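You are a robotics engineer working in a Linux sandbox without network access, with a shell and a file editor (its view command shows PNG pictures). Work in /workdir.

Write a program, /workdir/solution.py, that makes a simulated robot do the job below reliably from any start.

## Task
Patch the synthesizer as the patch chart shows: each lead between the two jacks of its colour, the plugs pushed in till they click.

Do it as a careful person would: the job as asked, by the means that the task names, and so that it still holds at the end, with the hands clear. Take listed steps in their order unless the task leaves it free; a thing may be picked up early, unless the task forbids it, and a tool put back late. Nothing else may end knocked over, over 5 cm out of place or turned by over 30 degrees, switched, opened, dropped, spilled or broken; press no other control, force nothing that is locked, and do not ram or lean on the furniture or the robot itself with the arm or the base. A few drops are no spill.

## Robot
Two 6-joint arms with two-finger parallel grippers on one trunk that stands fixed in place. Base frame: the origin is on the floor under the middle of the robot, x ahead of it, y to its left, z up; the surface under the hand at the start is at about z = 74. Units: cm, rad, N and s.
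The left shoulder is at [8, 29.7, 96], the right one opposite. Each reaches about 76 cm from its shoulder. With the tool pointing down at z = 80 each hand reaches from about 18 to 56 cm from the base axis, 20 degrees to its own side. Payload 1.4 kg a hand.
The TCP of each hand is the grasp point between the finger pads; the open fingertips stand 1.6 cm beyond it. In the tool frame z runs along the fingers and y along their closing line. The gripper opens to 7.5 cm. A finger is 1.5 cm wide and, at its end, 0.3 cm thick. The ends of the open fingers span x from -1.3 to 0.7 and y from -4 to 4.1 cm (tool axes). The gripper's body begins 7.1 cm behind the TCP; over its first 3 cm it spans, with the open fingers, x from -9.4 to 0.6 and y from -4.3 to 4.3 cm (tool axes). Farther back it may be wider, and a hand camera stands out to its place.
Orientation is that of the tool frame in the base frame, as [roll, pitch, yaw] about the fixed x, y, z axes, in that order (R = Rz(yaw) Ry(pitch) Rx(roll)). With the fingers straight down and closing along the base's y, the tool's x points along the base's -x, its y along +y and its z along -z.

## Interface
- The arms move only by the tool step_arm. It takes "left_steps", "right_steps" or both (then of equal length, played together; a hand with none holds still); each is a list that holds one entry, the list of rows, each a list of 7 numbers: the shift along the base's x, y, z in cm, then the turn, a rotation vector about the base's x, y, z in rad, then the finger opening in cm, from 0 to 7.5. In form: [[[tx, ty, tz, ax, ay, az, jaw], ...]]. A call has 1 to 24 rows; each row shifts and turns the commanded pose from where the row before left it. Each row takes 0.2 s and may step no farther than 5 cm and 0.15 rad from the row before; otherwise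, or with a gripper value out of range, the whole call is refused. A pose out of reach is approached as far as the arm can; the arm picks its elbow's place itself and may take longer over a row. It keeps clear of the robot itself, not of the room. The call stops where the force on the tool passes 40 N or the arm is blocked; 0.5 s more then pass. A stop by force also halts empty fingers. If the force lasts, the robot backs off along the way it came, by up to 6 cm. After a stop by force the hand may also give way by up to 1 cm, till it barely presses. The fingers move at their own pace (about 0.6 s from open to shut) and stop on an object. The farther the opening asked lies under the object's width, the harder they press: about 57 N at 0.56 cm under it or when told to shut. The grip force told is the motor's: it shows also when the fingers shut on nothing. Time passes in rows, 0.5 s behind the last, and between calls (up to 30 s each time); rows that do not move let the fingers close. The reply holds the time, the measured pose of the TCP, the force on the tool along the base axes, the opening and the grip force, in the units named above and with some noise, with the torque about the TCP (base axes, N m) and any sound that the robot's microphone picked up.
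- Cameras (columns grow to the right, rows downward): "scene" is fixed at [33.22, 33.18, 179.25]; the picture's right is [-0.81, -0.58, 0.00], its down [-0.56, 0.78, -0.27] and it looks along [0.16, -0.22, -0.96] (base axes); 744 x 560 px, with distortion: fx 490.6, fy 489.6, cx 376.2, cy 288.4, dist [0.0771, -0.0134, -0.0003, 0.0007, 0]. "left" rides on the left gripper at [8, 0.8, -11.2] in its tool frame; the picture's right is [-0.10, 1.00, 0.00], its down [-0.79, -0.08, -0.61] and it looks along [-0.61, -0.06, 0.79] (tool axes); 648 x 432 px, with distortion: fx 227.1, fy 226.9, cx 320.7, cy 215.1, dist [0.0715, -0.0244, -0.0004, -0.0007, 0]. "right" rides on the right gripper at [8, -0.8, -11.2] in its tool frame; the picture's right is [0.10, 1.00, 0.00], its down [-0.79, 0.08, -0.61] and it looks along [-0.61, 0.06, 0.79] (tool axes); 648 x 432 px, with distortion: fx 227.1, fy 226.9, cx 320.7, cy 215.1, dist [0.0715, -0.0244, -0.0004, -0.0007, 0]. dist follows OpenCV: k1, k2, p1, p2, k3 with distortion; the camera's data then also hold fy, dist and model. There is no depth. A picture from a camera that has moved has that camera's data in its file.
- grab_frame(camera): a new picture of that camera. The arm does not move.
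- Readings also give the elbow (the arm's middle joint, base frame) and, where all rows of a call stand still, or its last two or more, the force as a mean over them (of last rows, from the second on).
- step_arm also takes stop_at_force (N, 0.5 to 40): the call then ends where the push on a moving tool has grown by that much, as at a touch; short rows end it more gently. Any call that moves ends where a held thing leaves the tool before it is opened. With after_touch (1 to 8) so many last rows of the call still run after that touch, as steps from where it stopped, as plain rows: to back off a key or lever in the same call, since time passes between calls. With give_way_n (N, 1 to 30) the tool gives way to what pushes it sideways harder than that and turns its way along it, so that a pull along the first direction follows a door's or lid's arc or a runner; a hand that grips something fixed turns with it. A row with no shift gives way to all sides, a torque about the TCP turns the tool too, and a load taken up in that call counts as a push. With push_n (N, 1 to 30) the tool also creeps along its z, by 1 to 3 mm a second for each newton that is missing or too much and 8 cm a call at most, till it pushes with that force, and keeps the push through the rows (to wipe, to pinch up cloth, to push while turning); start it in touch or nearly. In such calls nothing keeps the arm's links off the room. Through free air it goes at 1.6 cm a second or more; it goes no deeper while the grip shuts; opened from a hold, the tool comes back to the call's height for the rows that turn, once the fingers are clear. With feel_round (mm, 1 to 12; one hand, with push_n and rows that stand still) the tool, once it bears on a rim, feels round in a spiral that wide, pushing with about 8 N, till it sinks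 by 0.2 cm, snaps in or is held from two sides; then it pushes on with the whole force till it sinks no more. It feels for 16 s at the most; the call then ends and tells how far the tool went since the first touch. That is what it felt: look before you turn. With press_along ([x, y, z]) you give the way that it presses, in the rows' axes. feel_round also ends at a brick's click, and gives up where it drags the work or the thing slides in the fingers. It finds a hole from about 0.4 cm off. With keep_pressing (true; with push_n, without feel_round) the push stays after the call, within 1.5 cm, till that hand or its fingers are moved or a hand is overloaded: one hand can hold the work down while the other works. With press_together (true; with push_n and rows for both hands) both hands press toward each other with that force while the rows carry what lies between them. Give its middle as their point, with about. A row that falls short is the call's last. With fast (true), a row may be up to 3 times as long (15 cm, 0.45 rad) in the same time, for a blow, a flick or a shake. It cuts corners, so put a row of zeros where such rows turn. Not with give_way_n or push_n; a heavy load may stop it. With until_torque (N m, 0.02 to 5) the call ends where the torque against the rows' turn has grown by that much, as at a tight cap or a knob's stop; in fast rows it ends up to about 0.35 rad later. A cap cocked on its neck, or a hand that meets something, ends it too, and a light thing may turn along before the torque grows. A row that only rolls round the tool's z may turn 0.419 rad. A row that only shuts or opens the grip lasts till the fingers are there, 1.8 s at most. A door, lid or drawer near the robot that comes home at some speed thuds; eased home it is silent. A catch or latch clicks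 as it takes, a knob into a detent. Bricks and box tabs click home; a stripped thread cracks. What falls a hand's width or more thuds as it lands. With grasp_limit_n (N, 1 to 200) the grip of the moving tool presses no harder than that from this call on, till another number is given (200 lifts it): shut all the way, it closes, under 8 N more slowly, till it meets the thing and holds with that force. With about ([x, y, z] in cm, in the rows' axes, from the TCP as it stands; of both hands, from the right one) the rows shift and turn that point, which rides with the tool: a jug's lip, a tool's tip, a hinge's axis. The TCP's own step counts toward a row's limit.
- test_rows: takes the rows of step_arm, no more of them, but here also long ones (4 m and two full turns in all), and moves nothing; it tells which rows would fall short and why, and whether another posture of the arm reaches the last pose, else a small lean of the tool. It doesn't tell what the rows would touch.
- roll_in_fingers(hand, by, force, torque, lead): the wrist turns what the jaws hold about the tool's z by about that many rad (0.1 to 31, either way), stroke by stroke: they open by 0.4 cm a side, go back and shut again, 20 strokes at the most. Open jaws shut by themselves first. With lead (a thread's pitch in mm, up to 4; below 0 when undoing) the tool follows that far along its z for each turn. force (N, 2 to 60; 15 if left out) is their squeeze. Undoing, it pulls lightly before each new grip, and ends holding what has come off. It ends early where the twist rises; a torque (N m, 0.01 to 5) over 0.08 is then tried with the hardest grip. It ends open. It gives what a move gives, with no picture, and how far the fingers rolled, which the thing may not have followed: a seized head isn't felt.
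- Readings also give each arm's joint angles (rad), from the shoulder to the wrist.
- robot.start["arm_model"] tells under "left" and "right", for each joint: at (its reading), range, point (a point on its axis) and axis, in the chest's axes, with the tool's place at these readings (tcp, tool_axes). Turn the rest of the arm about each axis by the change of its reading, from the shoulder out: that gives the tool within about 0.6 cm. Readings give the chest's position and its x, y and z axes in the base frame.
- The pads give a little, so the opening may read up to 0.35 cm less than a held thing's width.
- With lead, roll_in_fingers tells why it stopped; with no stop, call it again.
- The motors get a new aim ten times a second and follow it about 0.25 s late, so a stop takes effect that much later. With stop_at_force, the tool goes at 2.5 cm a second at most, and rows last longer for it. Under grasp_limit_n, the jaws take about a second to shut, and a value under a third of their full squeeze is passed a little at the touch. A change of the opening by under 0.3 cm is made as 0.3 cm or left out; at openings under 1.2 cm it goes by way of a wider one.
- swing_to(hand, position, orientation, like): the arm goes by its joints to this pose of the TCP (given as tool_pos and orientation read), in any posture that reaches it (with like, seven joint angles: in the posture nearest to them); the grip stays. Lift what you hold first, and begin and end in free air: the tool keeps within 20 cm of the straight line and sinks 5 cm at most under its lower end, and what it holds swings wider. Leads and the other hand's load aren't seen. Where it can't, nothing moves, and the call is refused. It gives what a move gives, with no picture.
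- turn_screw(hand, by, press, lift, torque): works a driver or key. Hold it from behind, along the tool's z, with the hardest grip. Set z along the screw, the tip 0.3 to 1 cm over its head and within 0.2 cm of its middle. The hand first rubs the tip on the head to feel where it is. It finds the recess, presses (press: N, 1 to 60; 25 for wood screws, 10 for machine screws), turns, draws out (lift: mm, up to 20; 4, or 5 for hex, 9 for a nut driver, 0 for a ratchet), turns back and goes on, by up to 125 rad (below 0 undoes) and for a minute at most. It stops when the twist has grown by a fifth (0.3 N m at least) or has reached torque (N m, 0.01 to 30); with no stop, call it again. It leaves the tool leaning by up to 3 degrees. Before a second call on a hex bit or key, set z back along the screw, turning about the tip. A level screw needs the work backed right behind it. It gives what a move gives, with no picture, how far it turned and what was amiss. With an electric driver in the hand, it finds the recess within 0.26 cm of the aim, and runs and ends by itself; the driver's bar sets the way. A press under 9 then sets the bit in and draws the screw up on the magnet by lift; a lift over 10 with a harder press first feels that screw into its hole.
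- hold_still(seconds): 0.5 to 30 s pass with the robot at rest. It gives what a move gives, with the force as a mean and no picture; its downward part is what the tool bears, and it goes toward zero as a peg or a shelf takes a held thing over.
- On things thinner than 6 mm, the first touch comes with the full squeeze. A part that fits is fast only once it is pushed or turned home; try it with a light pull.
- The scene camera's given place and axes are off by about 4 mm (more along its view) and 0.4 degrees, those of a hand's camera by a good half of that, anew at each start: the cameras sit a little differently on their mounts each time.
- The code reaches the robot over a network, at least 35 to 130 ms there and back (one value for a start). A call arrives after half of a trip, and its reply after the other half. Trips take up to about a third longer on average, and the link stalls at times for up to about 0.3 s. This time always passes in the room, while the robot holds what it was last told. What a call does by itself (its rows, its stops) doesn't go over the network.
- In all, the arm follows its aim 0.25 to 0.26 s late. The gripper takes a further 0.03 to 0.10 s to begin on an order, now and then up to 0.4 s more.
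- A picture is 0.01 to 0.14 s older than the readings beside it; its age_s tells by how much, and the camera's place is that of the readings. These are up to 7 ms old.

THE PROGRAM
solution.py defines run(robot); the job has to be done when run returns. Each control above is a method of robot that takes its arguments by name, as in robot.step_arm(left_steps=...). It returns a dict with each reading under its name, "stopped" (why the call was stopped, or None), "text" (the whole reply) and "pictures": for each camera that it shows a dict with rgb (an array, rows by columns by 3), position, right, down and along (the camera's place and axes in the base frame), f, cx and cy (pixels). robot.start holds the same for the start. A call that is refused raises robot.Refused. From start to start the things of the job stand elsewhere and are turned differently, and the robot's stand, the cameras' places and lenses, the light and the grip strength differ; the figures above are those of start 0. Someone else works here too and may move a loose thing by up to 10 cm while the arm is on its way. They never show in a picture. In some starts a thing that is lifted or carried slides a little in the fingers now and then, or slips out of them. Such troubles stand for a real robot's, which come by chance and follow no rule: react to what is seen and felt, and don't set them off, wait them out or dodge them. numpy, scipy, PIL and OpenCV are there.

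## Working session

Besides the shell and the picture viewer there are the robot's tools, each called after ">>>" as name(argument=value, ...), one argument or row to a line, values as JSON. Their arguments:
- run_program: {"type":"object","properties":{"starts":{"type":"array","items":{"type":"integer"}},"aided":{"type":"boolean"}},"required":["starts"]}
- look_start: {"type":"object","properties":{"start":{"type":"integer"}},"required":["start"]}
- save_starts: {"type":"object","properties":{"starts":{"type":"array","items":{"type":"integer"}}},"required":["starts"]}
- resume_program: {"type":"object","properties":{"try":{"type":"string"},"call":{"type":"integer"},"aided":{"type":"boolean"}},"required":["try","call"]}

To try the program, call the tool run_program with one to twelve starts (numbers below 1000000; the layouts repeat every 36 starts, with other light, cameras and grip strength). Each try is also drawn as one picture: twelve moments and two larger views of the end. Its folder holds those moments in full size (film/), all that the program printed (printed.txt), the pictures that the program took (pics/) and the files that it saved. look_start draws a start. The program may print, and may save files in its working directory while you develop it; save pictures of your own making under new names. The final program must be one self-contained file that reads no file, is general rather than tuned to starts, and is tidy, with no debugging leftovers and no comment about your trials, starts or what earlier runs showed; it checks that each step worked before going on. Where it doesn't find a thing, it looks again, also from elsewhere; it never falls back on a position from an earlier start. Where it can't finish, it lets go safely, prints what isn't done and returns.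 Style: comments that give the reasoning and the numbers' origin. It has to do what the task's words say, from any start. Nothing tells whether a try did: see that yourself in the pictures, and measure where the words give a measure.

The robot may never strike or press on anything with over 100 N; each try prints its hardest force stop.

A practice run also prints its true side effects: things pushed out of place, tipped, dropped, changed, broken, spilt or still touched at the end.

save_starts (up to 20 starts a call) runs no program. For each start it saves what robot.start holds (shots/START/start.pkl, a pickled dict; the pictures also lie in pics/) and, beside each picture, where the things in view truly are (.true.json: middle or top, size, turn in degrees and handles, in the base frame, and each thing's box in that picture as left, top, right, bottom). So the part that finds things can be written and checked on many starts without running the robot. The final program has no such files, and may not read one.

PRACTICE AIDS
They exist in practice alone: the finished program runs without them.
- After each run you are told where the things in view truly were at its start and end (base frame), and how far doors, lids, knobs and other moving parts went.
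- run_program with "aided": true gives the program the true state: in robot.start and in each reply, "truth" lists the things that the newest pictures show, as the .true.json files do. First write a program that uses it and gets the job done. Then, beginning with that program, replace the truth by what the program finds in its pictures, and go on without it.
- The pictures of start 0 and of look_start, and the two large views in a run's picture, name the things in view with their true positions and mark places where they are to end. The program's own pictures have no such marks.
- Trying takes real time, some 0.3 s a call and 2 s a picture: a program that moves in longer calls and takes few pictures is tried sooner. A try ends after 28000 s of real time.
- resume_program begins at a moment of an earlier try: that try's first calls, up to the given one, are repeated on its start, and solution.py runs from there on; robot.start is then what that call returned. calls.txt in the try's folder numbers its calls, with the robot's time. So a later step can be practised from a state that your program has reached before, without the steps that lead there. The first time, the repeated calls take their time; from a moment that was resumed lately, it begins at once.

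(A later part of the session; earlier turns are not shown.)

```bash
cd /workdir && cat src/c_*.py src/d_*.py
```

```text
# ---------------------------------------------------------------- plugs in pictures
# Measured on close pictures: a pin 3 cm long and 0.6 thick, a barrel 3 cm long and 1.4 thick,
# then a tapered sleeve of 1.2 cm.

PIN_LENGTH, TO_MIDDLE, BARREL_RADIUS = 3.0, 4.5, 0.7

# Each lead's chroma (red against green, yellow against blue, in log units) beside the table's.
HUES = {'red': (0.67, 0.46), 'orange': (0.40, 0.74), 'yellow': (0.12, 0.87), 'green': (-0.39, 0.17),
        'blue': (-0.23, -0.60), 'purple': (0.27, -0.37), 'pink': (0.33, 0.02), 'white': (0.03, 0.04)}
TO_TONES = np.array([[1, 1, 1], [1, -1, 0], [1, 1, -2]]) / np.array([[3], [2 ** .5], [6 ** .5]])


class Plug:
    """A plug by the middle of its barrel and the way that its pin points."""

    def __init__(self, middle, way):
        self.middle, self.way = np.asarray(middle, float), unit(way)

    @property
    def tip(self):
        return self.middle + TO_MIDDLE * self.way

    def under(self, pose):
        return Plug(pose.at(self.middle), pose.R @ self.way)

    def frame(self, side):
        """Origin at the tip, z along the pin, y as near as may be to `side`."""
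        x = unit(np.cross(side, self.way))
        return Pose(self.tip, np.array([x, np.cross(self.way, x), self.way]).T)


def tones(rgb):
    """Log brightness and chroma."""
    return cv2.transform(np.log(rgb.astype(np.float32) + 10), TO_TONES)


def hue_of(chroma):
    return min(HUES, key=lambda name: norm(chroma - HUES[name]))


def likeness(tone, colour, ground, strict):
    """From 0 to 1, how much pixels look like the lead; ground is the tone of what lies behind."""
    chroma, hue = tone[..., 1:], np.array(HUES[colour], np.float32)
    if colour == 'white':
        pale = np.clip(2 - np.linalg.norm(chroma - hue, axis=-1) / (0.13 if strict else 0.2), 0, 1)
        return pale * np.clip((tone[..., 0] - ground) / 0.25, 0, 1)
    along = chroma @ hue / (hue @ hue)
    aside = np.abs(chroma @ np.array([-hue[1], hue[0]]) / (hue @ hue)) / np.maximum(along, 0.1)
    return np.clip(along / 0.3 - 1, 0, 1) * np.clip(2 - aside / (0.25 if strict else 0.45), 0, 1)


def probe_weights():
    """Points of a plug's outline and inside as mixes of the pixels of three places on its axis
    (0.3, 3 and 6 cm from the tip) and of steps of 1 cm aside, ahead and ahead as foreshortened."""
    def mix(s, aside=0., ahead=0., bulge=0., place=1.):
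        t = (s - 0.3) / 2.7 if s < 3 else (s - 3) / 3
        share = [1 - t, t, 0] if s < 3 else [0, 1 - t, t]
        return np.outer([place, aside, ahead, bulge], share).ravel()

    rim = [(0.3, 0, 0.3, 0, 0, 1)] * 2    # from the tip, aside, ahead, bulge, normal aside, normal ahead
    for k in (1, -1):
        rim += [(0.3, 0.21 * k, 0.21, 0, 0.7 * k, 0.7)]
        rim += [(s, 0.3 * k, 0, 0, k, 0) for s in (0.5, 1., 1.5, 2.1)]
        rim += [(3., a * k, 0, (0.49 - a * a) ** .5, 0.2 * k, 1) for a in (0.42, 0.52)]
        rim += [(s, 0.7 * k, 0, 0, k, 0) for s in (3.2, 3.6, 4.1, 4.6, 5.2, 5.8)]
        rim += [(6., a * k, 0, -(0.49 - a * a) ** .5, 0.2 * k, -1) for a in (0.52, 0.58)]
        rim += [(7., 0.32 * k, 0, 0, k, 0)]
    fill = [(s, a, 1) for s in (3.3, 4.1, 4.9, 5.7) for a in (-0.45, 0, 0.45)] + [(6.7, 0, 1), (7.3, 0, 1)]
    fill += [(s, a, -1) for s in (3.3, 4.5, 5.7) for a in (-1.05, 1.05)]
    fill += [(s, 0, -2) for s in (0.6, 1.2, 1.8)] + [(7.2, a, -1) for a in (-0.7, 0.7)]
    return (np.array([r[0] for r in rim]), np.array([mix(*r[:4]) for r in rim]),
            np.array([mix(r[0], r[4], r[5], place=0) for r in rim]),
            np.array([f[0] for f in fill]), np.array([mix(*f[:2]) for f in fill]), np.array([f[2] for f in fill]))


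RIM_AT, RIM, RIM_NORMAL, FILL_AT, FILL, FILL_SIGN = probe_weights()


def probe(image, uv):
    uv = np.clip(uv, -9, 9999).astype(np.float32)
    return cv2.remap(image, uv[..., 0], uv[..., 1], cv2.INTER_LINEAR, borderMode=cv2.BORDER_REPLICATE)


class Sight:
    """Rates poses of a plug on one picture, by the edges along its outline and by its colour."""
    rim = fill = slice(None)    # the probes in use
    full_edge = 0.7             # the contrast from which an edge counts in full

    def __init__(self, view, colour, near, strict=False):
        self.view = view
        self.scale = view.f[0] / max(view.pose.local(near)[2], 3)
        self.tone = tones(cv2.GaussianBlur(view.rgb, (0, 0), 0.6)) - np.float32([0, *view.grey])
        self.sharp = self.tone * np.float32([1, 1.3, 1.3])
        self.soft = cv2.GaussianBlur(self.sharp, (0, 0), max(0.6, 0.12 * self.scale))
        ring = near + 3 * np.array([view.pose.R @ level(a) for a in np.arange(0, 6.2, 0.1)])
        self.around = probe(self.tone, view.pixel(ring[None]))[0]
        self.like = likeness(self.tone, colour, np.percentile(self.around[:, 0], 60), strict).astype(np.float32)

    def anchors(self, middles, ways):
        axis = middles[:, None] + ways[:, None] * (TO_MIDDLE - np.array([0.3, 3., 6.]))[:, None]
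        ray = unit(axis - self.view.pose.p)
        aside = unit(np.cross(ways[:, None], ray))
        at, right, ahead = self.view.pixel(np.stack([axis, axis + 0.5 * aside, axis + 0.5 * np.cross(ray, aside)]))
        slant = np.abs((ray * ways[:, None]).sum(-1, keepdims=True))
        return np.concatenate([at, 2 * (right - at), 2 * (ahead - at), 2 * (ahead - at) * slant], 1)

    def edges(self, anchors, fine):
        reach = max(0.9 / self.scale, 0.07) if fine else max(1.2 / self.scale, 0.2)
        image = self.sharp if fine else self.soft
        inner, outer = (probe(image, (RIM + k * reach * RIM_NORMAL)[self.rim] @ anchors) for k in (-1, 1))
        return np.sqrt(0.7 * np.minimum(np.linalg.norm(inner - outer, axis=-1) / self.full_edge, 1))

    def rate(self, middles, ways, fine=True):
        anchors, sign = self.anchors(middles, ways), FILL_SIGN[self.fill]
        colour = probe(self.like, FILL[self.fill] @ anchors) @ (sign / (sign > 0).sum())
        return self.edges(anchors, fine).mean(1) + 0.5 * colour

    def chroma(self, plug):
        uv = FILL[FILL_SIGN > 0] @ self.anchors(plug.middle[None], plug.way[None])
        return np.median(probe(self.tone, uv)[0, :, 1:], 0)


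class HeldSight(Sight):
    """For a plug between fingers; `shown` is the stretch, in cm from its tip, that they leave free."""

    def __init__(self, view, colour, near, shown):
        super().__init__(view, colour, near)
        self.rim = (RIM_AT >= shown[0]) & (RIM_AT <= shown[1])
        self.fill = (FILL_AT >= shown[0]) & (FILL_AT <= shown[1])
        self.own = self.like
        if colour == 'white':
            # Its shaded side is a grey with faint edges: lighter than the fingers, unlike the wall.
            light = self.around[:, 0] > np.percentile(self.around[:, 0], 70) - 0.4
            apart = self.tone - np.median(self.around[light], 0)
            self.own, self.full_edge = np.clip(apart[..., 0] / 0.2 + 4.5, 0, 1), 0.25
            self.like = self.own * np.clip(np.linalg.norm(apart * np.float32([1, 2, 2]), axis=-1) / 0.15 - 0.3, 0, 1)

    def edges(self, anchors, fine):
        """The barrel's edges count only with its colour inside them, lest they cling to a finger's."""
        own = probe(self.own, (RIM - (0.15 if fine else 0.2) * RIM_NORMAL)[self.rim] @ anchors)
        return super().edges(anchors, fine) * np.where(RIM_AT[self.rim] < PIN_LENGTH, 1, 0.2 + 0.8 * own)


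def doubts(shift, lean, shift_axes=np.eye(3), lean_axes=np.eye(3)):
    """Standard deviations of a plug's middle (cm) and of its way (rad) along the columns of the axes."""
    return np.block([[shift_axes * shift, np.zeros((3, 3))], [np.zeros((3, 3)), lean_axes * lean]])


def ray_axes(view, point):
    """Axes of which the third runs from the camera to the point."""
    return Plug(point, point - view.pose.p).frame(view.pose.R[:, 0]).R


def fit_plug(sights, guess, doubt, tries=5000):
    """The plug's pose that suits all sights and the guess best, and its mean rating. Many poses
    are drawn round the guess; the best are then mixed, which follows the long ridge in depth."""
    rng = np.random.default_rng(0)

    def poses(z):
        x = z @ doubt.T
        return guess.middle + x[:, :3], unit(guess.way + x[:, 3:])

    def merit(z, fine):
        return sum(sight.rate(*poses(z), fine) for sight in sights) - 0.006 * (z ** 2).sum(1)

    z = rng.normal(size=(tries, 6)) * 1.2
    jitter = np.array([0.3] * 3 + [0.1] * 3) / np.maximum(np.linalg.norm(doubt, axis=0), [0.3] * 3 + [0.1] * 3)
    for k in range(16):
        best = z[np.argsort(-merit(z, k > 4))[:40 if k < 6 else 20]]
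        a, b, c = best[rng.integers(len(best), size=(3, 400))]
        z = np.vstack([best, a + (b - c) * rng.uniform(0, 0.9, (400, 1))
                       + rng.normal(size=(400, 6)) * jitter * 0.75 ** k])
    middle, way = poses(best[:5].mean(0, keepdims=True))
    return Plug(middle[0], way[0]), float(np.mean([sight.rate(middle, way)[0] for sight in sights]))


# ---------------------------------------------------------------- the chart
# Chart frame: origin amid the card's lower edge, x up the card, y to the left. As measured on
# rectified pictures, the card is 30 by 42 cm, leans at 60 degrees and draws the jacks as discs
# of 2 cm, 6.52 by 4.45 cm apart.

CARD_TOP, CARD_HALF, CARD_LEAN = 30., 21., rad(60)


def disc_place(jack):
    return np.array([17.1 + 4.45 * (1 - jack[1]), 6.52 * (2.5 - jack[0]), 0.])


def chart_drawing(scale):
    """The card without its colours: a grey field in columns, the discs' rims and holes, the key."""
    k = 20
    image = np.full((int((CARD_TOP + 2) * k), int((2 * CARD_HALF + 2) * k)), 125, np.uint8)

    def box(x0, x1, y0, y1, grey):
        cv2.rectangle(image, px(x0, y0), px(x1, y1), grey, -1)

    def px(x, y):
        return int(round((CARD_HALF + 1 - y) * k - .5)), int(round((CARD_TOP + 1 - x) * k - .5))

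    box(0, CARD_TOP, -CARD_HALF, CARD_HALF, 200)
    box(27.6, 29.4, -7.8, 19.6, 110)
    box(8.9, 27.1, -19.7, 19.7, 160)
    for x in (1.7, 3.6, 5.45, 7.3):
        for y in (18.85, -1.25):
            box(x - 0.7, x + 0.7, y - 1, y + 1, 100)
            box(x - 0.45, x + 0.45, y - 15, y - 1.5, 120)
    for col, row in GRID:
        x, y, _ = disc_place((col, row))
        word = 0.3 * len(LABELS[row][col])
        cv2.circle(image, px(x, y), k, 100, -1)
        cv2.circle(image, px(x, y), int(0.35 * k), 40, -1)
        box(x - 1.95, x - 1.3, y - word, y + word, 110)
        if row == 0:
            box(24.9, 26.1, y - 2.1, y + 2.1, 100)
    return cv2.resize(image, None, fx=scale / k, fy=scale / k, interpolation=cv2.INTER_AREA)


def search_chart(view, panel):
    """The chart behind the synthesizer: correlation and pose."""
    grey = cv2.GaussianBlur(cv2.cvtColor(view.rgb, cv2.COLOR_RGB2GRAY), (0, 0), 0.7)

    def trial(foot, yaw, scale, template):
        frame = Pose(foot, rot_z(yaw) @ rot_y(-CARD_LEAN))
        image = view.plan(frame, (CARD_TOP + 3.5, CARD_HALF + 21), (CARD_TOP + 7, 2 * CARD_HALF + 42), scale, grey)
        score, row, col = best_match(detail(image, 0.6, 1.5 * scale), template)
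        return score, yaw, Pose(frame.at([2.5 - row / scale, 20 - col / scale, 0]), frame.R)

    template = detail(chart_drawing(2), 0.7, 3)
    best = max((trial([x, panel.p[1], TABLE], yaw, 2, template) for x in np.arange(panel.p[0] + 10, 82, 2)
                for yaw in rad(np.arange(-32, 33, 4))), key=lambda found: found[0])
    template = detail(chart_drawing(4), 0.8, 6)
    for step in (1, 0.5, 0.25):
        _, yaw, pose = best
        best = max((trial([pose.p[0] + dx * step, pose.p[1], TABLE], yaw + rad(dy) * step, 4, template)
                    for dx in (-1, 0, 1) for dy in (-2, 0, 2)), key=lambda found: found[0])
    return best[0], best[2]


def read_chart(view, chart):
    """{colour: its two jacks}, or None unless each colour on the card marks just two discs."""
    tone = tones(view.rgb)
    ring = np.array([0.62 * level(a) for a in np.arange(16) * np.pi / 8])
    marked = {}
    for jack in GRID:
        uv = view.pixel(chart.at(disc_place(jack) + np.vstack([ring, 2.6 * ring])))
        if not view.inside(uv).all():
            return None
        inner, outer = probe(tone, uv[None])[0].reshape(2, -1, 3)
        # The grey field round a disc is its white balance; unused discs are grey, too.
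        disc = np.median(inner, 0) - np.percentile(outer, [70, 50, 50], axis=0).diagonal()
        colour = hue_of(disc[1:] + HUES['white'])
        if colour != 'white' or disc[0] > 0.045:
            marked.setdefault(colour, []).append(jack)
    return marked if marked and all(len(jacks) == 2 for jacks in marked.values()) else None


# ---------------------------------------------------------------- leads on the table

LYING = TABLE + BARREL_RADIUS


def table_chroma(view, panel):
    """The chroma of the bare table beside the synthesizer: the camera's white balance."""
    x, y = np.mgrid[-14:16:0.5, -30:30:0.5]
    beside = (np.abs(y) > HALF + 1) | (x < NEAR - 1)
    uv = view.pixel(panel.at(np.stack([x[beside], y[beside], np.full(beside.sum(), TABLE - PANEL_Z)], -1)))
    tone = probe(tones(cv2.GaussianBlur(view.rgb, (0, 0), 1)), uv[view.inside(uv)][None])[0]
    tone = tone[tone[:, 0] > np.percentile(tone[:, 0], 60) - 0.5]    # not the fingers, not the floor
    return np.median(tone[:, 1:], 0)


def finger_corners(jaw, side):
    """One finger's corners in the tool frame, from the robot's description and its outline in pictures."""
    return np.array([[x, side * (jaw / 2 + y), z] for z, thick, wide in ((1.6, 0.3, -0.5), (-6.4, 3., -9.4))
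                     for x in (0.65, wide) for y in (0, thick)])


def outlines(view, panel, chart):
    """A mask of the pixels that the synthesizer, the chart and the camera's own gripper take up."""
    mask = np.zeros(view.rgb.shape[:2], np.uint8)
    bodies = [panel.at([[x, y, z] for x in (NEAR, FAR) for y in (-HALF, HALF) for z in (0, TABLE - PANEL_Z)]),
              chart.at([[x, y * (CARD_HALF + 1.5), 0] for x in (-1, CARD_TOP + 1) for y in (-1, 1)])]
    if view.hand:
        plate = [[x, y, z] for x in (0.6, -9.4) for y in (-5, 5) for z in (-6.4, -12)]
        bodies += [view.tool.at(part) for part in (finger_corners(view.jaw, 1), finger_corners(view.jaw, -1), plate)]
    for corners in bodies:
        edges = np.array([a + (b - a) * t for a in corners for b in corners for t in (0, 0.17, 0.33, 0.5)])
        edges = edges[view.pose.local(edges)[:, 2] > 3]
        if len(edges):
            cv2.fillConvexPoly(mask, cv2.convexHull(np.int32(view.pixel(edges))), 1)
    return mask


def lying_plugs(view, colour, centre, size, hidden, height=LYING):
    """Plugs of that colour that lie level within a square round the centre: (rating, plug), best first."""
    scale, corner = 4, centre[:2] + size / 2
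    ground = Pose([0, 0, height], np.eye(3))
    soft = cv2.GaussianBlur(view.rgb, (0, 0), 0.6)
    tone = tones(view.plan(ground, corner, (size, size), scale, soft)) - np.float32([0, *view.grey])
    around = cv2.medianBlur(np.uint8(np.clip(tone * 40 + [0, 128, 128], 0, 255)), 21)
    around = (around.astype(np.float32) - np.float32([0, 128, 128])) / 40
    like = likeness(tone, colour, around[..., 0], True).astype(np.float32)
    blob = cv2.GaussianBlur(like, (0, 0), 0.45 * scale) - cv2.GaussianBlur(like, (0, 0), 1.5 * scale)
    blob *= view.plan(ground, corner, (size, size), scale, 1 - hidden)
    rows, cols = np.nonzero((blob == cv2.dilate(blob, np.ones((7, 7)))) & (blob > 0.25))
    found = []
    for k in np.argsort(-blob[rows, cols])[:10]:
        spot = np.r_[corner - (np.array([rows[k], cols[k]]) + .5) / scale, height]
        if any(norm(spot - plug.middle) < 1.9 for _, plug in found):
            continue
        sight = Sight(view, colour, spot, strict=True)
        ways = np.repeat([level(a) for a in np.arange(32) * np.pi / 16], 9, 0)
        middles = spot + ways * np.tile(np.linspace(-1.6, 1.6, 9), 32)[:, None]
        rough = sight.rate(middles, ways, False)
        if rough.max() < 0.6:
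            continue
        first = np.argmax(rough)
        opposite = np.argmax(rough - 9 * (ways @ ways[first] > -0.8))
        plug, rating = max((fit_plug([sight], Plug(middles[n], ways[n]), doubts([0.4, 0.4, 0], [0.2, 0.2, 0]), 300)
                            for n in (first, opposite)), key=lambda fit: fit[1])
        # A plug has one even ground on both sides; floorboards and cardboard have a colour, the table none.
        aside = np.cross(UP, plug.way)
        beside = np.array([[plug.middle + plug.way * a + aside * b for a in range(-2, 6) for b in (-1.5, 1.5)]])
        apart = np.abs(probe(sight.tone, view.pixel(beside))[0] - around[rows[k], cols[k]]) / [0.35, 0.12, 0.12]
        rating -= 0.5 * (apart.max(1) > 1).mean() + np.clip(norm(around[rows[k], cols[k], 1:]) - 0.15, 0, 0.2)
        ends = view.pixel(np.array([plug.middle + plug.way * a for a in (-2.5, 0, 3)]))
        if hue_of(sight.chroma(plug)) == colour and view.inside(ends).all() and not probe(hidden, ends[None]).any():
            found.append((rating, plug))
    return sorted(found, key=lambda pair: -pair[0])
```

```bash
cd /workdir && cat src/e_*.py src/f_*.py src/g_*.py
```

```text
# ---------------------------------------------------------------- the robot

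class Trouble(Exception):
    """A step did not work; the caller sorts things out and tries again."""


class Hand:
    def __init__(self, name, start):
        self.name = name
        self.offsets = np.zeros(6)    # true joint angles minus those read
        self.read(start)
        self.command = self.reading
        self.jaw = 7.5
        self.given_mount = self.reading.inverse() * View(start['pictures'][name]).pose
        self.mount = self.given_mount
        self.drift = SAME             # what is left of the pose's error, as last seen on the panel
        self.midline = 0.             # the y at which its camera sees the middle between the pads
        self.plug = None              # the held plug, in the tool frame
        self.hold = None              # how it is held: 'across', 'pin' or 'barrel'

    def read(self, reply):
        n = self.name
        self.reading = Pose(reply[n + '_tool_pos'],
                            Rotation.from_euler('xyz', reply[n + '_orientation']).as_matrix())
        self.width = reply[n + '_grip_width']
        self.force = np.array(reply.get(n + '_mean force', reply[n + '_ft_force']), float)

    def true(self, reading):
        return forward(self.name, joints(self.name, reading) + self.offsets)[0]

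    def angles(self, pose, within_limits=False):
        q = joints(self.name, pose) - self.offsets
        return np.clip(q, LIMITS[:, 0] + 0.01, LIMITS[:, 1] - 0.01) if within_limits else q

    def leeway(self, pose):
        return leeway(self.angles(pose))

    @property
    def pose(self):
        return self.true(self.reading)

    @property
    def aim(self):
        return self.true(self.command)


def pace(rows, gently):
    """Each row's share of a way, less at the start and the stop."""
    t = (np.arange(rows) + .5) / rows
    speed = np.sin(np.pi * t) ** 2 if gently else np.minimum(1, 4.5 * np.minimum(t, 1 - t))
    return speed / speed.sum()


class Rig:
    """Moves the hands by their true poses and takes pictures with their true camera poses."""

    def __init__(self, robot):
        self.robot = robot
        self.hands = {name: Hand(name, robot.start) for name in SIDE}
        self.scene_pose = View(robot.start['pictures']['scene']).pose
        self.grey = dict.fromkeys(robot.start['pictures'], (0., 0.1))    # each camera's white balance
        self.heard = ''

    def note(self, reply):
        for hand in self.hands.values():
            hand.read(reply)
        self.heard = str(reply.get('heard', ''))
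        self.short = any('out of reach' in key for key in reply)
        self.stopped = reply['stopped']
        return reply

    def send(self, paths, **options):
        """Plays true poses, one a row, for one or both hands. True if all rows were played."""
        count = len(next(iter(paths.values())))
        for first in range(0, count, 24):
            steps = {}
            for hand, path in paths.items():
                rows = []
                for pose in path[first:first + 24]:
                    command = forward(hand.name, hand.angles(pose, True))[0]
                    step = hand.command.to(command)
                    step *= min(1, 4.95 / max(norm(step[:3]), 1e-9), 0.148 / max(norm(step[3:]), 1e-9))
                    hand.command = hand.command.nudged(step)
                    rows.append([*map(float, step), float(hand.jaw)])
                steps[hand.name + '_steps'] = [rows]
            self.note(self.robot.step_arm(**steps, **options))
            cut = bool(self.stopped or self.short)
            for hand in paths:
                if cut or norm(hand.command.p - hand.reading.p) > 1.5 and 'push_n' not in options:
                    hand.command = hand.reading
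            if cut:
                return False
        return True

    def move(self, goals, speed=20., straight=True, gently=False, bows=None, **options):
        """Goes to the goals {hand: pose} at a mean speed in cm/s, on straight lines or by the joints,
        bowed aside by bows {hand: shift}. Gently, each call starts and stops smoothly and lasts
        three swings of a hanging plug."""
        ways = {hand: self.way(hand, hand.aim, goal, straight, (bows or {}).get(hand, np.zeros(3)))
                for hand, goal in goals.items()}
        peak, rows = 2. if gently else 1.3, 1
        for way in ways.values():
            poses = [way(t) for t in np.linspace(0, 1, 9)]
            steps = np.array([a.to(b) for a, b in zip(poses, poses[1:])])
            length, swing = 8 * np.linalg.norm(steps.reshape(-1, 2, 3), axis=2).max(0)
            rows = max(rows, int(np.ceil(max(length / (0.2 * speed), peak * length / 4.8, peak * swing / 0.14))))
        calls = -(-rows // 24)
        rows = max(-(-rows // calls), 18 if gently else 1)
        shares = np.cumsum(pace(rows, gently))
        return all(self.send({hand: [way((k + t) / calls) for t in shares] for hand, way in ways.items()},
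                             **options) for k in range(calls))

    def go(self, goals, **options):
        if not self.move(goals, **options):
            raise Trouble(f'a move fell short ({self.stopped or "out of reach"})')

    @staticmethod
    def way(hand, start, goal, straight, bow):
        """The pose at each share of the way: on a line where the arm can follow it, else by the joints."""
        if hand.leeway(goal) < 0.01:
            raise Trouble(f'the {hand.name} hand cannot reach {np.round(goal.p)}')
        step = start.to(goal)
        a, b = joints(hand.name, start), joints(hand.name, goal)

        def line(t):
            return start.nudged(step * t).shifted(4 * t * (1 - t) * bow)

        def arc(t):
            pose = forward(hand.name, a + (b - a) * t)[0].shifted(4 * t * (1 - t) * bow)
            return forward(hand.name, hand.angles(pose, True) + hand.offsets)[0]

        if straight and all(hand.leeway(line(t)) > 0.01 for t in np.linspace(0.1, 0.9, 9)):
            return line
        return arc

    def settle(self, hand, goal, within=0.12, tries=2):
        """Friction leaves the hand short of its aim: aims beyond by what is missing."""
        for _ in range(tries):
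            error = hand.pose.to(goal)
            if norm(error[:3]) < within:
                break
            self.send({hand: [hand.aim.nudged(0.8 * error)]})

    def grip(self, hand, jaw):
        hand.jaw = jaw
        self.send({hand: [hand.aim] * 2})

    def press(self, hand, force, rows):
        """Pushes straight down; the robot then leaves its aim below the hand, by 1 cm for 15 N."""
        self.send({hand: [hand.aim] * rows}, push_n=force, press_along=[0, 0, -1])
        if not self.stopped:
            hand.command = hand.command.shifted((hand.reading.p[2] - hand.command.p[2] - force / 15) * UP)

    def wait(self, seconds):
        self.note(self.robot.hold_still(seconds=float(np.clip(seconds, 0.5, 30))))

    def look(self, hand=None):
        name = hand.name if hand else 'scene'
        view = View(self.robot.grab_frame(camera=name)['pictures'][name])
        view.grey = self.grey[name]
        if hand is None:
            return view.moved(self.scene_pose)
        view.hand, view.jaw = hand, hand.width
        view.reading = view.pose * hand.given_mount.inverse()
        view.tool = hand.true(view.reading)
        return view.moved(view.tool * hand.mount)


# ---------------------------------------------------------------- calibration

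def calibrate(rig, panel, sightings):
    """Fits the joints' zero errors, the cameras' mounts and the synthesizer's place to sightings
    (view, points, pixels) of its jacks. Gives the panel's pose and each sighting's misfit in pixels."""
    # The doubts are those that the robot's description gives for joints and cameras.
    arm = np.r_[rad([1.5, 1, 1, 3.5, 3.5, 3.5]), [0.2] * 3, [rad(0.25)] * 3]
    doubt = np.r_[arm, arm, [0.4, 0.4, 0.8], [rad(0.4)] * 3, [3, 3, 0.1, 0.15]]
    scene = View(rig.robot.start['pictures']['scene']).pose
    hands = list(rig.hands.values())
    angles = [joints(v.hand.name, v.reading) if v.hand else None for v, _, _ in sightings]
    yaw = np.arctan2(panel.R[1, 0], panel.R[0, 0])

    def unpack(z):
        x = z * doubt
        arms = {h: (x[12 * k:12 * k + 6], h.given_mount.nudged(x[12 * k + 6:12 * k + 12]))
                for k, h in enumerate(hands)}
        return arms, scene.nudged(x[24:30]), panel_pose(panel.p[0] + x[30], panel.p[1] + x[31],
                                                        yaw + x[32], PANEL_Z + x[33])

    def errors(z):
        arms, scene_pose, place = unpack(z)
        for (view, points, pixels), q in zip(sightings, angles):
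            pose = scene_pose
            if q is not None:
                offsets, mount = arms[view.hand]
                pose = forward(view.hand.name, q + offsets)[0] * mount
            yield view.moved(pose).pixel(place.at(points)) - pixels

    def misfit(z):
        # The play of the joints, about 1 mm, shifts all jacks of a picture alike: 1 pixel.
        parts = [np.r_[((e - e.mean(0)) / 0.6).ravel(), e.mean(0) / (0.8 if q is not None else 0.2)]
                 for e, q in zip(errors(z), angles)]
        return np.concatenate(parts + [z])

    z = least_squares(misfit, np.zeros(len(doubt)), loss='soft_l1', f_scale=2., max_nfev=25).x
    arms, rig.scene_pose, place = unpack(z)
    for hand in hands:
        hand.offsets, hand.mount = arms[hand]
    return place, [float(np.sqrt((e ** 2).sum(1).mean())) for e in errors(z)]


def viewpoint(hand, target, heading, lean, distance):
    """A tool pose whose camera has the target amid the part of its picture that the gripper leaves
    free, as near as the arm can get to the wished lean and distance."""
    for more in range(0, 12):
        R = tool(bearing(hand.name, target) + heading * (1 - more / 14), rad(lean + 3 * more))
        pose = placed(R, hand.mount.p, target - R @ unit([-0.27, 0, 1]) * (distance + 0.7 * more))
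        if hand.leeway(pose) > 0.1 and min(pose.p[2], pose.at(hand.mount.p)[2]) > PANEL_Z + 7:
            return pose
    return None


def parking(hand):
    s = SIDE[hand.name]
    return Pose([12, 50 * s, 100], tool(s * rad(60), rad(15)))


def lookout(hand, x, y, lean):
    """A pose from which the hand's camera, about 40 cm up, overlooks the table."""
    p = np.array([x, y * SIDE[hand.name], 102.])
    poses = [Pose(p, tool(0.3 * bearing(hand.name, p), rad(lean + more))) for more in range(0, 30, 3)]
    return next((pose for pose in poses if hand.leeway(pose) > 0.1), poses[-1])


def park(rig, *hands):
    away = {hand: parking(hand) for hand in hands or rig.hands.values() if norm(hand.aim.p - parking(hand).p) > 2}
    if away:
        rig.move(away, speed=30, straight=False, bows={hand: max(0, 112 - hand.aim.p[2]) * 0.6 * UP for hand in away})


def find_synthesizer(rig):
    """Its rough pose, from the scene camera or else from the hands' cameras."""
    park(rig)
    score, panel = search_panel(rig.look())
    for hand in rig.hands.values():
        for lean in (5, 20):
            if score < 0.55:
                rig.move({hand: lookout(hand, 34, 8, lean)}, straight=False)
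                score, panel = max((score, panel), search_panel(rig.look(hand)), key=lambda found: found[0])
        park(rig)
    if score < 0.35:
        raise Trouble('the synthesizer is not to be seen')
    return panel


def survey(rig):
    """Finds the synthesizer and calibrates the arms and the cameras on its jacks."""
    panel = find_synthesizer(rig)
    scene = rig.look()
    seen = fit_panel(scene, panel, (1., 0.005))
    sightings = [(scene,) + seen[1:]] if whole(seen) else []
    rig.grey['scene'] = table_chroma(scene, panel)
    for hand in rig.hands.values():
        taken = 0
        for heading, lean, distance in ((0, 5, 33), (0, 25, 22), (0.8, 15, 27), (0.5, 50, 30),
                                        (-0.5, 50, 30), (-0.8, 15, 27)):
            pose = viewpoint(hand, panel.at([1.5, 0, 0]), heading * SIDE[hand.name], lean, distance)
            if pose is None:
                continue
            rig.move({hand: pose}, speed=30, straight=False)
            view = rig.look(hand)
            seen = fit_panel(view if taken else aim_roughly(view, panel), panel, (2., 0.1))
            if whole(seen) or taken and seen and len(seen[1]) >= 8:
                if not taken:
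                    rig.grey[hand.name] = table_chroma(seen[0], panel)
                sightings.append((view,) + seen[1:])
                taken += 1
                panel, misfits = calibrate(rig, panel, sightings)
        park(rig)
        if taken < 3:
            raise Trouble(f'the {hand.name} camera does not make out the jacks')
    log('misfits', np.round(misfits, 1), [len(s[1]) for s in sightings])
    if max(misfits) > 3:
        raise Trouble('the sightings of the synthesizer disagree')
    return panel


# ---------------------------------------------------------------- grips and places
# A lying plug can only be gripped across, and so it can't be pushed in between its neighbours.
# The hands therefore regrip in the air: while one lets a plug hang by the cable, the other catches
# it by the pin and holds it out, and the first takes it by the barrel, from behind.

Y = np.array([0., 1., 0.])
STATION_X, STATION_Y, STATION_Z = 45., 10., 117.    # a hanging plug's middle, in both arms' reach
CABLE, CABLE_BEND = 27.5, 1.2                       # as measured on hanging leads
SWING_DECAY = 8.                                    # s for a swing to shrink to 1/e
# Two places in the catching pose's frame for a close stereo pair: aside, and on the way in.
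CATCH_STANDS = {name: np.array([[-3, 8. * side, -6], [-3, 0, -6]]) for name, side in SIDE.items()}


def by_tip(tip, way):
    return Plug(np.asarray(tip) - TO_MIDDLE * unit(way), way)


def pin_grip(slant=rad(27)):
    """The pin's end between the pads; slanted, the barrel stands clear of the widening fingers."""
    return by_tip([0.1, 0, -0.1], [np.cos(slant), 0, -np.sin(slant)])


def barrel_grip(lean):
    """The barrel's rear in the fingertips. At a lean of 25 degrees the hand is equally narrow
    before and behind the upright plug, and the fingertips end 0.7 cm above the panel."""
    way = np.array([np.sin(lean), 0, np.cos(lean)])
    return by_tip([-0.55, 0, 0] + 5.4 * way, way)


def flat(plug, midline=0.):
    """A plug in the tool frame as the shut pads must hold it: midway between them."""
    return Plug(plug.middle * (1 - Y) + midline * Y, plug.way * (1 - Y))


def pivot_doubts(plug, axes):
    """A plug that is held by its pin may have been swivelled by its cable, about the fingers' y."""
    doubt, swivel = doubts([0.5, 0.35, 0.5], [0, 0.04, 0], axes, axes), 0.35 * np.cross(axes[:, 1], plug.way)
    doubt[:, 3] = np.r_[-4 * swivel, swivel]
    return doubt


def hanging(plug):
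    """Where the other plug's middle hangs when this one is held."""
    rise = np.arcsin(np.clip(-plug.way[2], -1, 1))
    end = plug.middle - 2.7 * plug.way
    drop = CABLE - CABLE_BEND * (rise + np.pi / 2 + np.cos(rise)) + 2.7
    return end - 2. * plug.way * [1, 1, 0] - drop * UP


def first_reachable(hand, poses, leeway=0.06):
    return next((pose for pose in poses if hand.leeway(pose) > leeway), None) or max(poses, key=hand.leeway)


def offering(hand, twist):
    """The pose in which the hand lets the free plug hang at the station. A cable that would leave
    the held plug upward could fall to any side, so the hand then rolls it toward the middle."""
    spot = np.array([STATION_X, STATION_Y * SIDE[hand.name], STATION_Z])
    poses = []
    for share in (1, 0.7, 0.4, 0):
        R = tool(bearing(hand.name, spot) + share * twist, rad(112))
        if hand.hold != 'barrel' and hand.plug.way[0] > 0:
            R = R @ rot_z(SIDE[hand.name] * rad(90))
        poses.append(Pose(spot - hanging(hand.plug.under(Pose(np.zeros(3), R))), R))
    return first_reachable(hand, poses)


def facing(hand, point, distance, heading, lean=84):
    """The hand's camera looks at the point past the fingers: nearly level, so that the wall is
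    behind it, or from higher up where the wrist cannot bend so far."""
    camera = hand.mount.p + distance * unit([-0.2, 0, 1])
    return first_reachable(hand, [placed(tool(heading, rad(less)), camera, point) for less in range(lean, 20, -6)])


def plan_catch(hand, plug):
    """The pose that takes a hanging plug by its pin. A bent cable may tilt the plug by 50 degrees;
    the hand follows by its roll, and comes from a side where it need not lean far."""
    plans = []
    for slant in range(2, 43, 5):
        for aside in range(-75, 76, 15):
            side = level(bearing(hand.name, plug.middle) + rad(90 + aside))
            pose = plug.frame(side) * pin_grip(rad(slant)).frame(Y).inverse()
            lean = np.degrees(angle(pose.R[:, 2], -UP))
            if min(hand.leeway(pose * Pose(at, np.eye(3))) for at in (np.zeros(3), *CATCH_STANDS[hand.name])) > 0.08:
                plans.append((((slant - 27) / 10) ** 2 + (aside / 40) ** 2 + ((lean - 105) / 30) ** 2, pose))
    if not plans:
        raise Trouble('the plug hangs out of reach')
    return min(plans, key=lambda plan: plan[0])[1]


def handover(taker, holder, place, grip, held):
    """Poses of both hands for passing the holder's plug to the taker near a place. The hands are
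    level and some 120 degrees apart, where their fingers clear each other by about 1 cm; they
    are farther apart if the cable has swivelled the plug."""
    def room(hand, pose):
        return min(hand.leeway(pose), hand.leeway(pose.shifted(-6 * pose.R[:, 2])))

    more = max(0, np.arcsin(-held.way[2]) - rad(35))
    plans = []
    for out, inward in ((0, 0), (2, 2), (4, 4), (-4, 4), (-6, 8)):
        for swing in rad([0, 12, -12, 24, -24]):
            spot = place + [out, -inward * np.clip(place[1] / 15, -1, 1), 0]
            ahead = (bearing('left', spot) + bearing('right', spot)) / 2 + swing
            taking = Pose(spot, tool(ahead - SIDE[taker.name] * (rad(60) + more / 2), rad(80) + more / 3))
            frame = grip.under(taking).frame(taking.R[:, 1])
            poses = [frame * Pose(np.zeros(3), rot_z(a)) * held.frame(Y).inverse() for a in rad(np.arange(0, 360, 3))]
            poses = sorted((pose for pose in poses if pose.R[:, 2] @ taking.R[:, 1] * SIDE[holder.name] < 0),
                           key=lambda pose: abs(pose.R[2, 2]))
            for giving in poses[:1 + int(30 * more):3]:
                plans.append((min(room(taker, taking), room(holder, giving)), taking, giving))
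                if plans[-1][0] > 0.12:
                    return taking, giving
    return max(plans, key=lambda plan: plan[0])[1:]


def beside(hand, point, height):
    """Where a hand waits with the second plug: clear of the other hand, and turned so that the
    cable leaves toward the jack and stays slack."""
    away = unit(SIDE[hand.name] * Y - level(bearing(hand.name, point)))
    p = np.r_[(point + 17 * away)[:2], height]
    toward, natural = np.arctan2(-away[1], -away[0]), bearing(hand.name, p)
    return first_reachable(hand, [Pose(p, tool(natural + share * (toward - natural), rad(lean)))
                                  for share in (1, 0.6, 0.2) for lean in (30, 20, 40, 55, 70)])


def waiting(hand):
    """Where an empty hand is out of the other's way."""
    return Pose([36, 34 * SIDE[hand.name], 108], tool(0, rad(45)))


def upright(hand, plug, tip, heading=None):
    """The pose that stands the held plug upright with its tip there; at the end of the arm's
    reach the plug may lean a little."""
    heading = bearing(hand.name, tip) if heading is None else heading
    lean = np.arctan2(plug.way[0], plug.way[2])
    return first_reachable(hand, [placed(tool(heading, lean + rad(more)), plug.tip, tip) for more in range(16)], 0.2)


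def needed_lean(hand, points):
    """The least lean from 25 degrees on at which the hand reaches 5 cm above all these jacks."""
    for lean in rad(np.arange(25, 60)):
        if all(hand.leeway(placed(tool(bearing(hand.name, p), lean), barrel_grip(lean).tip, p + 5 * UP)) > 0.35
               for p in points):
            break
    return lean


def hand_points(jaw):
    """Points on the gripper's outside, in the tool frame: fingers, plate, motor and camera."""
    corners = [finger_corners(jaw, side) for side in (1, -1)]
    fingers = [c[:4] + (c[4:] - c[:4]) * t for c in corners for t in (0, 0.15, 0.3, 0.5, 0.75, 1)]
    plate = [[x, y, -8.6] for x in (0.6, -4.4, -9.4) for y in (-4.3, 0, 4.3)]
    motor = [[-4.4 + 3.3 * np.cos(a), 3.3 * np.sin(a), z] for a in np.arange(6) for z in (-13, -19)]
    camera = [[x, y, z] for x in (4, 7.2, 10.2) for y in (-2, 2) for z in (-10.6, -13.6)]
    return np.vstack(fingers + [plate, motor, camera])


def box_distance(points, low, high):
    return np.linalg.norm(np.maximum(np.maximum(low - points, points - high), 0), axis=-1).min()


def room_for(points, panel, chart, seated):
    """How far the points are from the synthesizer with its knobs and plugs, and from the chart."""
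    local = panel.local(points)
    return min([box_distance(local, [NEAR, -HALF, -6], [FAR, HALF, 0]),
                box_distance(local, [8.5, -13, 0], [FAR, 13, 2.5]),
                box_distance(chart.local(points), [0, -CARD_HALF, -12], [CARD_TOP, CARD_HALF, 0.5])]
               + [box_distance(local - jack_place(jack), [-1, -1, 0], [1, 1, 6]) for jack in seated])


def pick_choices():
    """(cost, skew, lean, its direction from the bearing), cheapest first. A skew between the fingers
    and the plug turns the plug as they shut; a lean gives reach, at about 4 mm a degree."""
    leans = [(0, 0)] + [(lean, aside) for lean in range(5, 46, 5) for aside in (0, -30, 30, -60, 60)]
    return sorted((((skew / 22) ** 2 + (lean / 20) ** 2, rad(skew), rad(lean), rad(aside))
                   for skew in range(-40, 41, 10) for lean, aside in leans), key=lambda choice: choice[0])


PICK_CHOICES = pick_choices()
PICK_JAW, PICK_BACK = 2.8, 8.


def plan_pick(hand, plug, room):
    """The best grip across a lying plug's barrel: cost and pose; room(points) tells their clearance."""
    points = hand_points(PICK_JAW)
    along = np.arctan2(plug.way[1], plug.way[0])
    for cost, skew, lean, aside in PICK_CHOICES:
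        for flip in (np.pi, 0):
            R = turn(np.cross(level(bearing(hand.name, plug.middle) + aside), UP) * lean) @ tool(along + flip + skew, 0)
            pose = placed(R, [0, 0, 1.05], plug.middle)
            # The lowest fingertip comes down to the surface that the plug lies on, no farther.
            under = plug.middle[2] - BARREL_RADIUS - pose.at(hand_points(1.4))[:, 2].min()
            pose = pose.shifted(R[:, 2] * min(under, 0.1) / R[2, 2] * (under > 0))
            if min(hand.leeway(pose), hand.leeway(pose.shifted(-PICK_BACK * R[:, 2]))) < 0.1:
                continue
            body = pose.at(points)
            if body[points[:, 2] < -2, 2].min() > TABLE + 1.5 and room(body) > 1.2:
                return cost, pose
    return np.inf, None
```

```bash
cd /workdir && sed -n 1,290p src/h_job.py
```

```text
# ---------------------------------------------------------------- the job

ON_BARREL, ON_PIN = (1.05, 1.5), (0.25, 0.7)    # openings read with a barrel or a pin in the fingers
SURE = 0.88                                     # plugs rate 0.95 or more, look-alikes less than this
HELD = 0.85                                     # the same for a plug between fingers
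# Where the tip is set down, outward and to the left of the jack's middle; the hole draws it in from 0.2 cm.
PECKS = [(0, 0), (0, 0), (-0.2, 0), (0.2, 0), (0, 0.2), (0, -0.2), (-0.45, 0), (0.45, 0)]


def made_out(colour, rating):
    """For a plug that is known to be near. The white one has only its outline to go by."""
    return rating > (0.42 if colour == 'white' else 0.65)


def between(value, limits):
    return limits[0] < value < limits[1]


class Job:
    def __init__(self, rig):
        self.rig = rig
        self.hands = list(rig.hands.values())
        self.panel = self.chart = None
        self.patch = {}     # colour: its two jacks
        self.seated = {}    # jack: the colour of the plug that has clicked into it
        self.searches = self.troubles = 0
        self.doubted = False    # whether the plug to be pushed in has to be measured again

    def other(self, hand):
        return self.rig.hands[OTHER[hand.name]]

    def spot(self, jack):
        return self.panel.at(jack_place(jack))

    def lean_for(self, hand, colour):
        return needed_lean(hand, [self.spot(jack) for jack in self.patch[colour]])

    def inserters(self, colour):
        """The hands that reach both jacks without leaning far, else the one that leans less."""
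        leans = {hand: self.lean_for(hand, colour) for hand in self.hands}
        return [hand for hand in self.hands if leans[hand] <= max(rad(33), min(leans.values()))]

    def release(self, hand, jaw):
        self.rig.grip(hand, jaw)
        hand.plug = hand.hold = None

    def check_holds(self):
        if any(hand.hold and hand.width < ON_PIN[0] for hand in self.hands):
            raise Trouble('a plug has slipped out of the fingers')

    def back_off(self, hand, distance):
        poses = [hand.aim.shifted(-share * distance * hand.aim.R[:, 2]) for share in (1, 0.8, 0.6, 0.4)]
        self.rig.go({hand: first_reachable(hand, poses, 0.02)}, speed=12)

    # ------------------------------------------------------------ the chart

    def read_patch(self):
        for x, z, lean in ((-2, 28, 45), (-6, 30, 50), (2, 26, 55)):
            for hand in sorted(self.hands, key=lambda hand: -SIDE[hand.name] * self.panel.p[1]):
                pose = Pose(self.panel.p + [x, 0, z], tool(0, rad(lean)))
                if hand.leeway(pose) < 0.05:
                    continue
                self.rig.move({hand: pose}, speed=30, straight=False)
                view = self.rig.look(hand)
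                park(self.rig)
                score, self.chart = search_chart(view, self.panel)
                patch = read_chart(view, self.chart) if score > 0.4 else None
                if patch:
                    return patch
        raise Trouble('the chart cannot be read')

    # ------------------------------------------------------------ picking a lead up

    def lying(self, view, colour, centre, size):
        found = lying_plugs(view, colour, centre, size, outlines(view, self.panel, self.chart))
        log('lying', colour, [(round(r, 2), p.middle) for r, p in found[:4]])
        return [plug for rating, plug in found if rating > SURE]

    def best_pick(self, plugs, hands, preferred):
        def room(points):
            return room_for(points, self.panel, self.chart, self.seated)

        plans = [(*plan_pick(hand, plug, room), hand, plug) for hand in hands for plug in plugs]
        plans = [plan for plan in plans if plan[1]]
        return min(plans, key=lambda plan: plan[0] + 1.5 * (plan[2] not in preferred))[1:] if plans else None

    def search_lead(self, colour):
        """A plan for picking the lead up, from the scene camera or else from the hands' cameras."""
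        stands = [None] + [(hand, *at) for at in ((32, 24, 0), (42, 24, 18), (36, 6, 5)) for hand in self.hands]
        for k in range(len(stands)):
            stand = stands[(k + self.searches) % len(stands)]
            park(self.rig, *[hand for hand in self.hands if not stand or hand is not stand[0]])
            if stand:
                self.rig.go({stand[0]: lookout(*stand)}, speed=30, straight=False)
            plugs = self.lying(self.rig.look(stand and stand[0]), colour, np.array([46, self.panel.p[1]]), 90)
            plan = self.best_pick(plugs, self.hands, self.inserters(colour))
            if plan:
                self.searches += k + 1    # should this come to nothing, the next search begins elsewhere
                return plan
        raise Trouble('no plug is to be seen within reach')

    def pick(self, colour):
        """Takes a plug off the table, across its barrel, and lifts the lead clear."""
        rig = self.rig
        pose, hand, plug = self.search_lead(colour)
        park(rig, self.other(hand))
        hand.jaw = PICK_JAW
        above = pose.shifted(-PICK_BACK * pose.R[:, 2])
        rig.go({hand: above}, straight=False, bows={hand: 12 * UP})
        for _ in range(4):
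            plugs = self.lying(rig.look(hand), colour, plug.middle, 28)
            same = [seen for seen in plugs if norm(seen.middle - plug.middle) < 2]
            plan = self.best_pick(same, [hand], []) or self.best_pick(plugs, [hand], [])
            if not plan:
                raise Trouble('the plug is not where it was seen')
            pose, _, plug = plan
            change, above = above.to(pose.shifted(-PICK_BACK * pose.R[:, 2])), pose.shifted(-PICK_BACK * pose.R[:, 2])
            if norm(change[:3]) < 2.5 and norm(change[3:]) < 0.45:
                break
            rig.go({hand: above}, speed=12)
        near = pose.shifted(-2.5 * pose.R[:, 2])
        rig.go({hand: near}, speed=10)
        rig.settle(hand, near, 0.2)
        rig.go({hand: hand.aim.shifted(pose.p - hand.pose.p)}, speed=4)
        rig.grip(hand, 0)
        log('picked', hand.width, hand.pose.local(plug.middle))
        if not between(hand.width, ON_BARREL):
            self.release(hand, PICK_JAW)
            raise Trouble('the fingers missed the barrel')
        hand.plug, hand.hold = flat(plug.under(hand.pose.inverse())), 'across'
        self.searches = 0
        self.back_off(hand, 4)

    def lift(self, hand):
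        """Straight up, till the free plug is above the patched cables."""
        heading = bearing(hand.name, hand.pose.p)
        out = np.clip(norm((hand.pose.p - shoulder(hand.name))[:2]), 36, 58)
        self.rig.go({hand: Pose(shoulder(hand.name) + out * level(heading) + 34 * UP, tool(heading, rad(95)))})

    # ------------------------------------------------------------ regripping in the air

    def locate(self, views, colour, guess, doubt, tries=5000):
        plug, rating = fit_plug([Sight(view, colour, guess.middle) for view in views], guess, doubt, tries)
        log('locate', round(rating, 2), plug.tip, plug.way)
        trace(views, [(plug, rating)] * len(views), guess)
        if not made_out(colour, rating):
            raise Trouble('the hanging plug is not to be seen')
        return plug

    def await_rest(self, hand, colour, plug):
        """Waits till the hanging plug swings by no more than a millimetre or two; gives a picture of it."""
        for _ in range(4):
            views = []
            for _ in range(3):
                views.append(self.rig.look(hand))
                time.sleep(0.25)    # a swing takes about a second
            places = np.array([self.locate([view], colour, plug, doubts([1.2, 1.2, 0], [0, 0, 0]), 1500).middle
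                               for view in views])
            swing = np.linalg.norm(places - places.mean(0), axis=1).max()
            log('swing', swing)
            if swing < 0.15:
                return views[-1]
            self.rig.wait(SWING_DECAY * np.log(swing / 0.1))
            if swing < 0.5:
                break
        return self.rig.look(hand)

    def catch(self, holder, colour):
        """The other hand catches the plug that hangs from the holder, by its pin."""
        rig, hand = self.rig, self.other(holder)
        # After a miss the holder turns and the catcher looks from another height.
        twist, lean = ((0, 84), (0.7, 100), (-0.7, 110))[self.troubles % 3]
        pose = offering(holder, twist)
        plug = Plug(hanging(holder.plug.under(pose)) + 2.5 * UP, -UP)    # a kinked cable hangs higher
        headings = bearing(hand.name, plug.middle) + SIDE[hand.name] * np.array([0.25, -0.6])
        hand.jaw = 5
        if holder.pose.p[2] < 120:
            self.lift(holder)
        rig.go({holder: pose, hand: facing(hand, plug.middle, 27, headings[0], lean)}, gently=True)
        views = [rig.look(hand)]
        rig.go({hand: facing(hand, plug.middle, 27, headings[1], lean)}, straight=False)
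        views.append(rig.look(hand))
        plug = self.locate(views, colour, plug, doubts([2.5, 2.5, 2], [0.35, 0.35, 0]), 20000)
        # Those views give the tilt. The arm's errors cancel only in views from near the grip.
        pose = plan_catch(hand, plug)
        stands = [pose * Pose(at, np.eye(3)) for at in CATCH_STANDS[hand.name]]
        rig.go({hand: stands[0]}, speed=15)
        views = [self.await_rest(hand, colour, plug)]
        rig.go({hand: stands[1]}, speed=10)
        views.append(rig.look(hand))
        seen = self.locate(views, colour, plug, doubts([0.8, 0.8, 0.6], [0.04, 0.04, 0.04]))
        log('moved', (seen.tip - plug.tip) @ pose.R, 'lean', np.degrees(angle(pose.R[:, 2], -UP)))
        pose = pose.shifted(seen.tip - plug.tip)
        rig.go({hand: pose}, speed=6)
        rig.settle(hand, pose, 0.2)
        held = flat(seen.under(hand.pose.inverse()))
        rig.grip(hand, 0)
        log('caught', hand.width)
        if not between(hand.width, ON_PIN):
            self.release(hand, 5)
            self.back_off(hand, 7)
            raise Trouble('the fingers missed the pin')
        hand.plug, hand.hold = held, 'pin'

    def passing_place(self, taker, colour):
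        """High up, where the free plug hangs clear, or above the plug that is in its jack."""
        for jack in self.patch[colour]:
            if jack in self.seated:
                return np.array([max(self.spot(jack)[0], 39), self.spot(jack)[1], PANEL_Z + 21])
        return np.array([41, 3 * SIDE[taker.name], 125.])

    def let_go(self, hand, colour):
        """Lowers the hand's plug to where it will hang from the other hand, and lets it go there."""
        holder = self.other(hand)
        grip = barrel_grip(self.lean_for(hand, colour))
        giving = handover(hand, holder, self.passing_place(hand, colour), grip, holder.plug)[1]
        spot = hanging(holder.plug.under(giving)) + 4 * UP
        heading = bearing(hand.name, spot)
        self.rig.go({holder: giving, hand: placed(tool(heading, rad(75)), hand.plug.middle, spot - level(heading))},
                    bows={hand: -13 * level(heading)})
        self.release(hand, 4)
        self.rig.go({hand: hand.aim.shifted(-9 * level(heading) + 2 * UP)})

    def take(self, hand, colour):
        """Takes the plug that the other hand holds by the pin: by its barrel, from behind."""
        rig, holder = self.rig, self.other(hand)
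        grip = barrel_grip(self.lean_for(hand, colour))
        hand.jaw = 3.4
        for _ in range(3):
            pose, giving = handover(hand, holder, self.passing_place(hand, colour), grip, holder.plug)
            plug = holder.plug.under(giving)
            # From straight behind the cable hides the plug in part, so the first look is from the side.
            heading = np.arctan2(plug.way[1], plug.way[0]) + SIDE[hand.name] * rad(35)
            rig.go({hand: facing(hand, plug.middle, 23, heading)})
            if norm(holder.aim.to(giving)) > 0.1:
                rig.go({holder: giving}, speed=12)
            sights = [HeldSight(rig.look(hand), colour, plug.middle, (2.5, 8))]
            expected, plug = plug, self.offered(sights, holder)
            if angle(plug.way, expected.way) < rad(16):
                break
            holder.plug = flat(plug.under(holder.pose.inverse()))
        side = pose.R[:, 1]
        pose = plug.frame(side) * grip.frame(Y).inverse()
        rig.go({hand: pose.shifted(-5 * plug.way)}, speed=12, bows={hand: -2 * plug.way})
        sights.append(HeldSight(rig.look(hand), colour, plug.middle, (2.5, 8)))
        plug = self.offered(sights, holder)
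        pose = plug.frame(side) * grip.frame(Y).inverse()
        rig.go({hand: pose}, speed=5)
        rig.settle(hand, pose, 0.12)
        held = flat(plug.under(hand.pose.inverse()), hand.midline)
        rig.grip(hand, 0)
        log('taken', hand.width, held.tip, held.way, grip.tip)
        if not between(hand.width, ON_BARREL):
            self.release(hand, 3.4)
            self.back_off(hand, 6)
            raise Trouble('the fingers missed the barrel')
        hand.plug, hand.hold, self.doubted = held, 'barrel', False
        self.release(holder, 3)
        self.back_off(holder, 8)

    def offered(self, sights, holder):
        """The plug in the holder's fingers; if it isn't where it was, the cable has swivelled it."""
        fits = []
        for held in [holder.plug] + [pin_grip(rad(slant)) for slant in (27, 55)]:
            guess = held.under(holder.pose)
            fits.append(fit_plug(sights, guess, pivot_doubts(guess, holder.pose.R), 8000))
            if fits[-1][1] > 1:
                break
        plug, rating = max(fits, key=lambda fit: fit[1])
        log('in holder', round(rating, 2), len(fits), holder.pose.local(plug.middle), holder.plug.middle, plug.way @ holder.pose.R, holder.plug.way)
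        trace([sights[-1].view], [(plug, rating)], guess)
        if rating < HELD:
            raise Trouble('the offered plug is not to be seen')
        return plug

    def follow_slide(self, hand, colour, view):
        """Corrects the held plug's place across the camera's line of sight. A white plug doesn't
        show clearly enough for this before the white words and rings."""
        if colour == 'white':
            return
        guess = hand.plug.under(view.tool)
        plug, rating = fit_plug([HeldSight(view, colour, guess.middle, (0, 6.2))], guess,
                                doubts([0.3, 0.12, 0], [0, 0, 0], ray_axes(view, guess.middle)), 500)
        trace([view], [(plug, rating)], guess)
        log('slide', round(rating, 2), (plug.middle - guess.middle) @ view.tool.R)
        if rating > 0.7:
            hand.plug = plug.under(view.tool.inverse())
            hand.midline += 0.5 * (np.clip(hand.plug.middle[1], -0.4, 0.4) - hand.midline)
```

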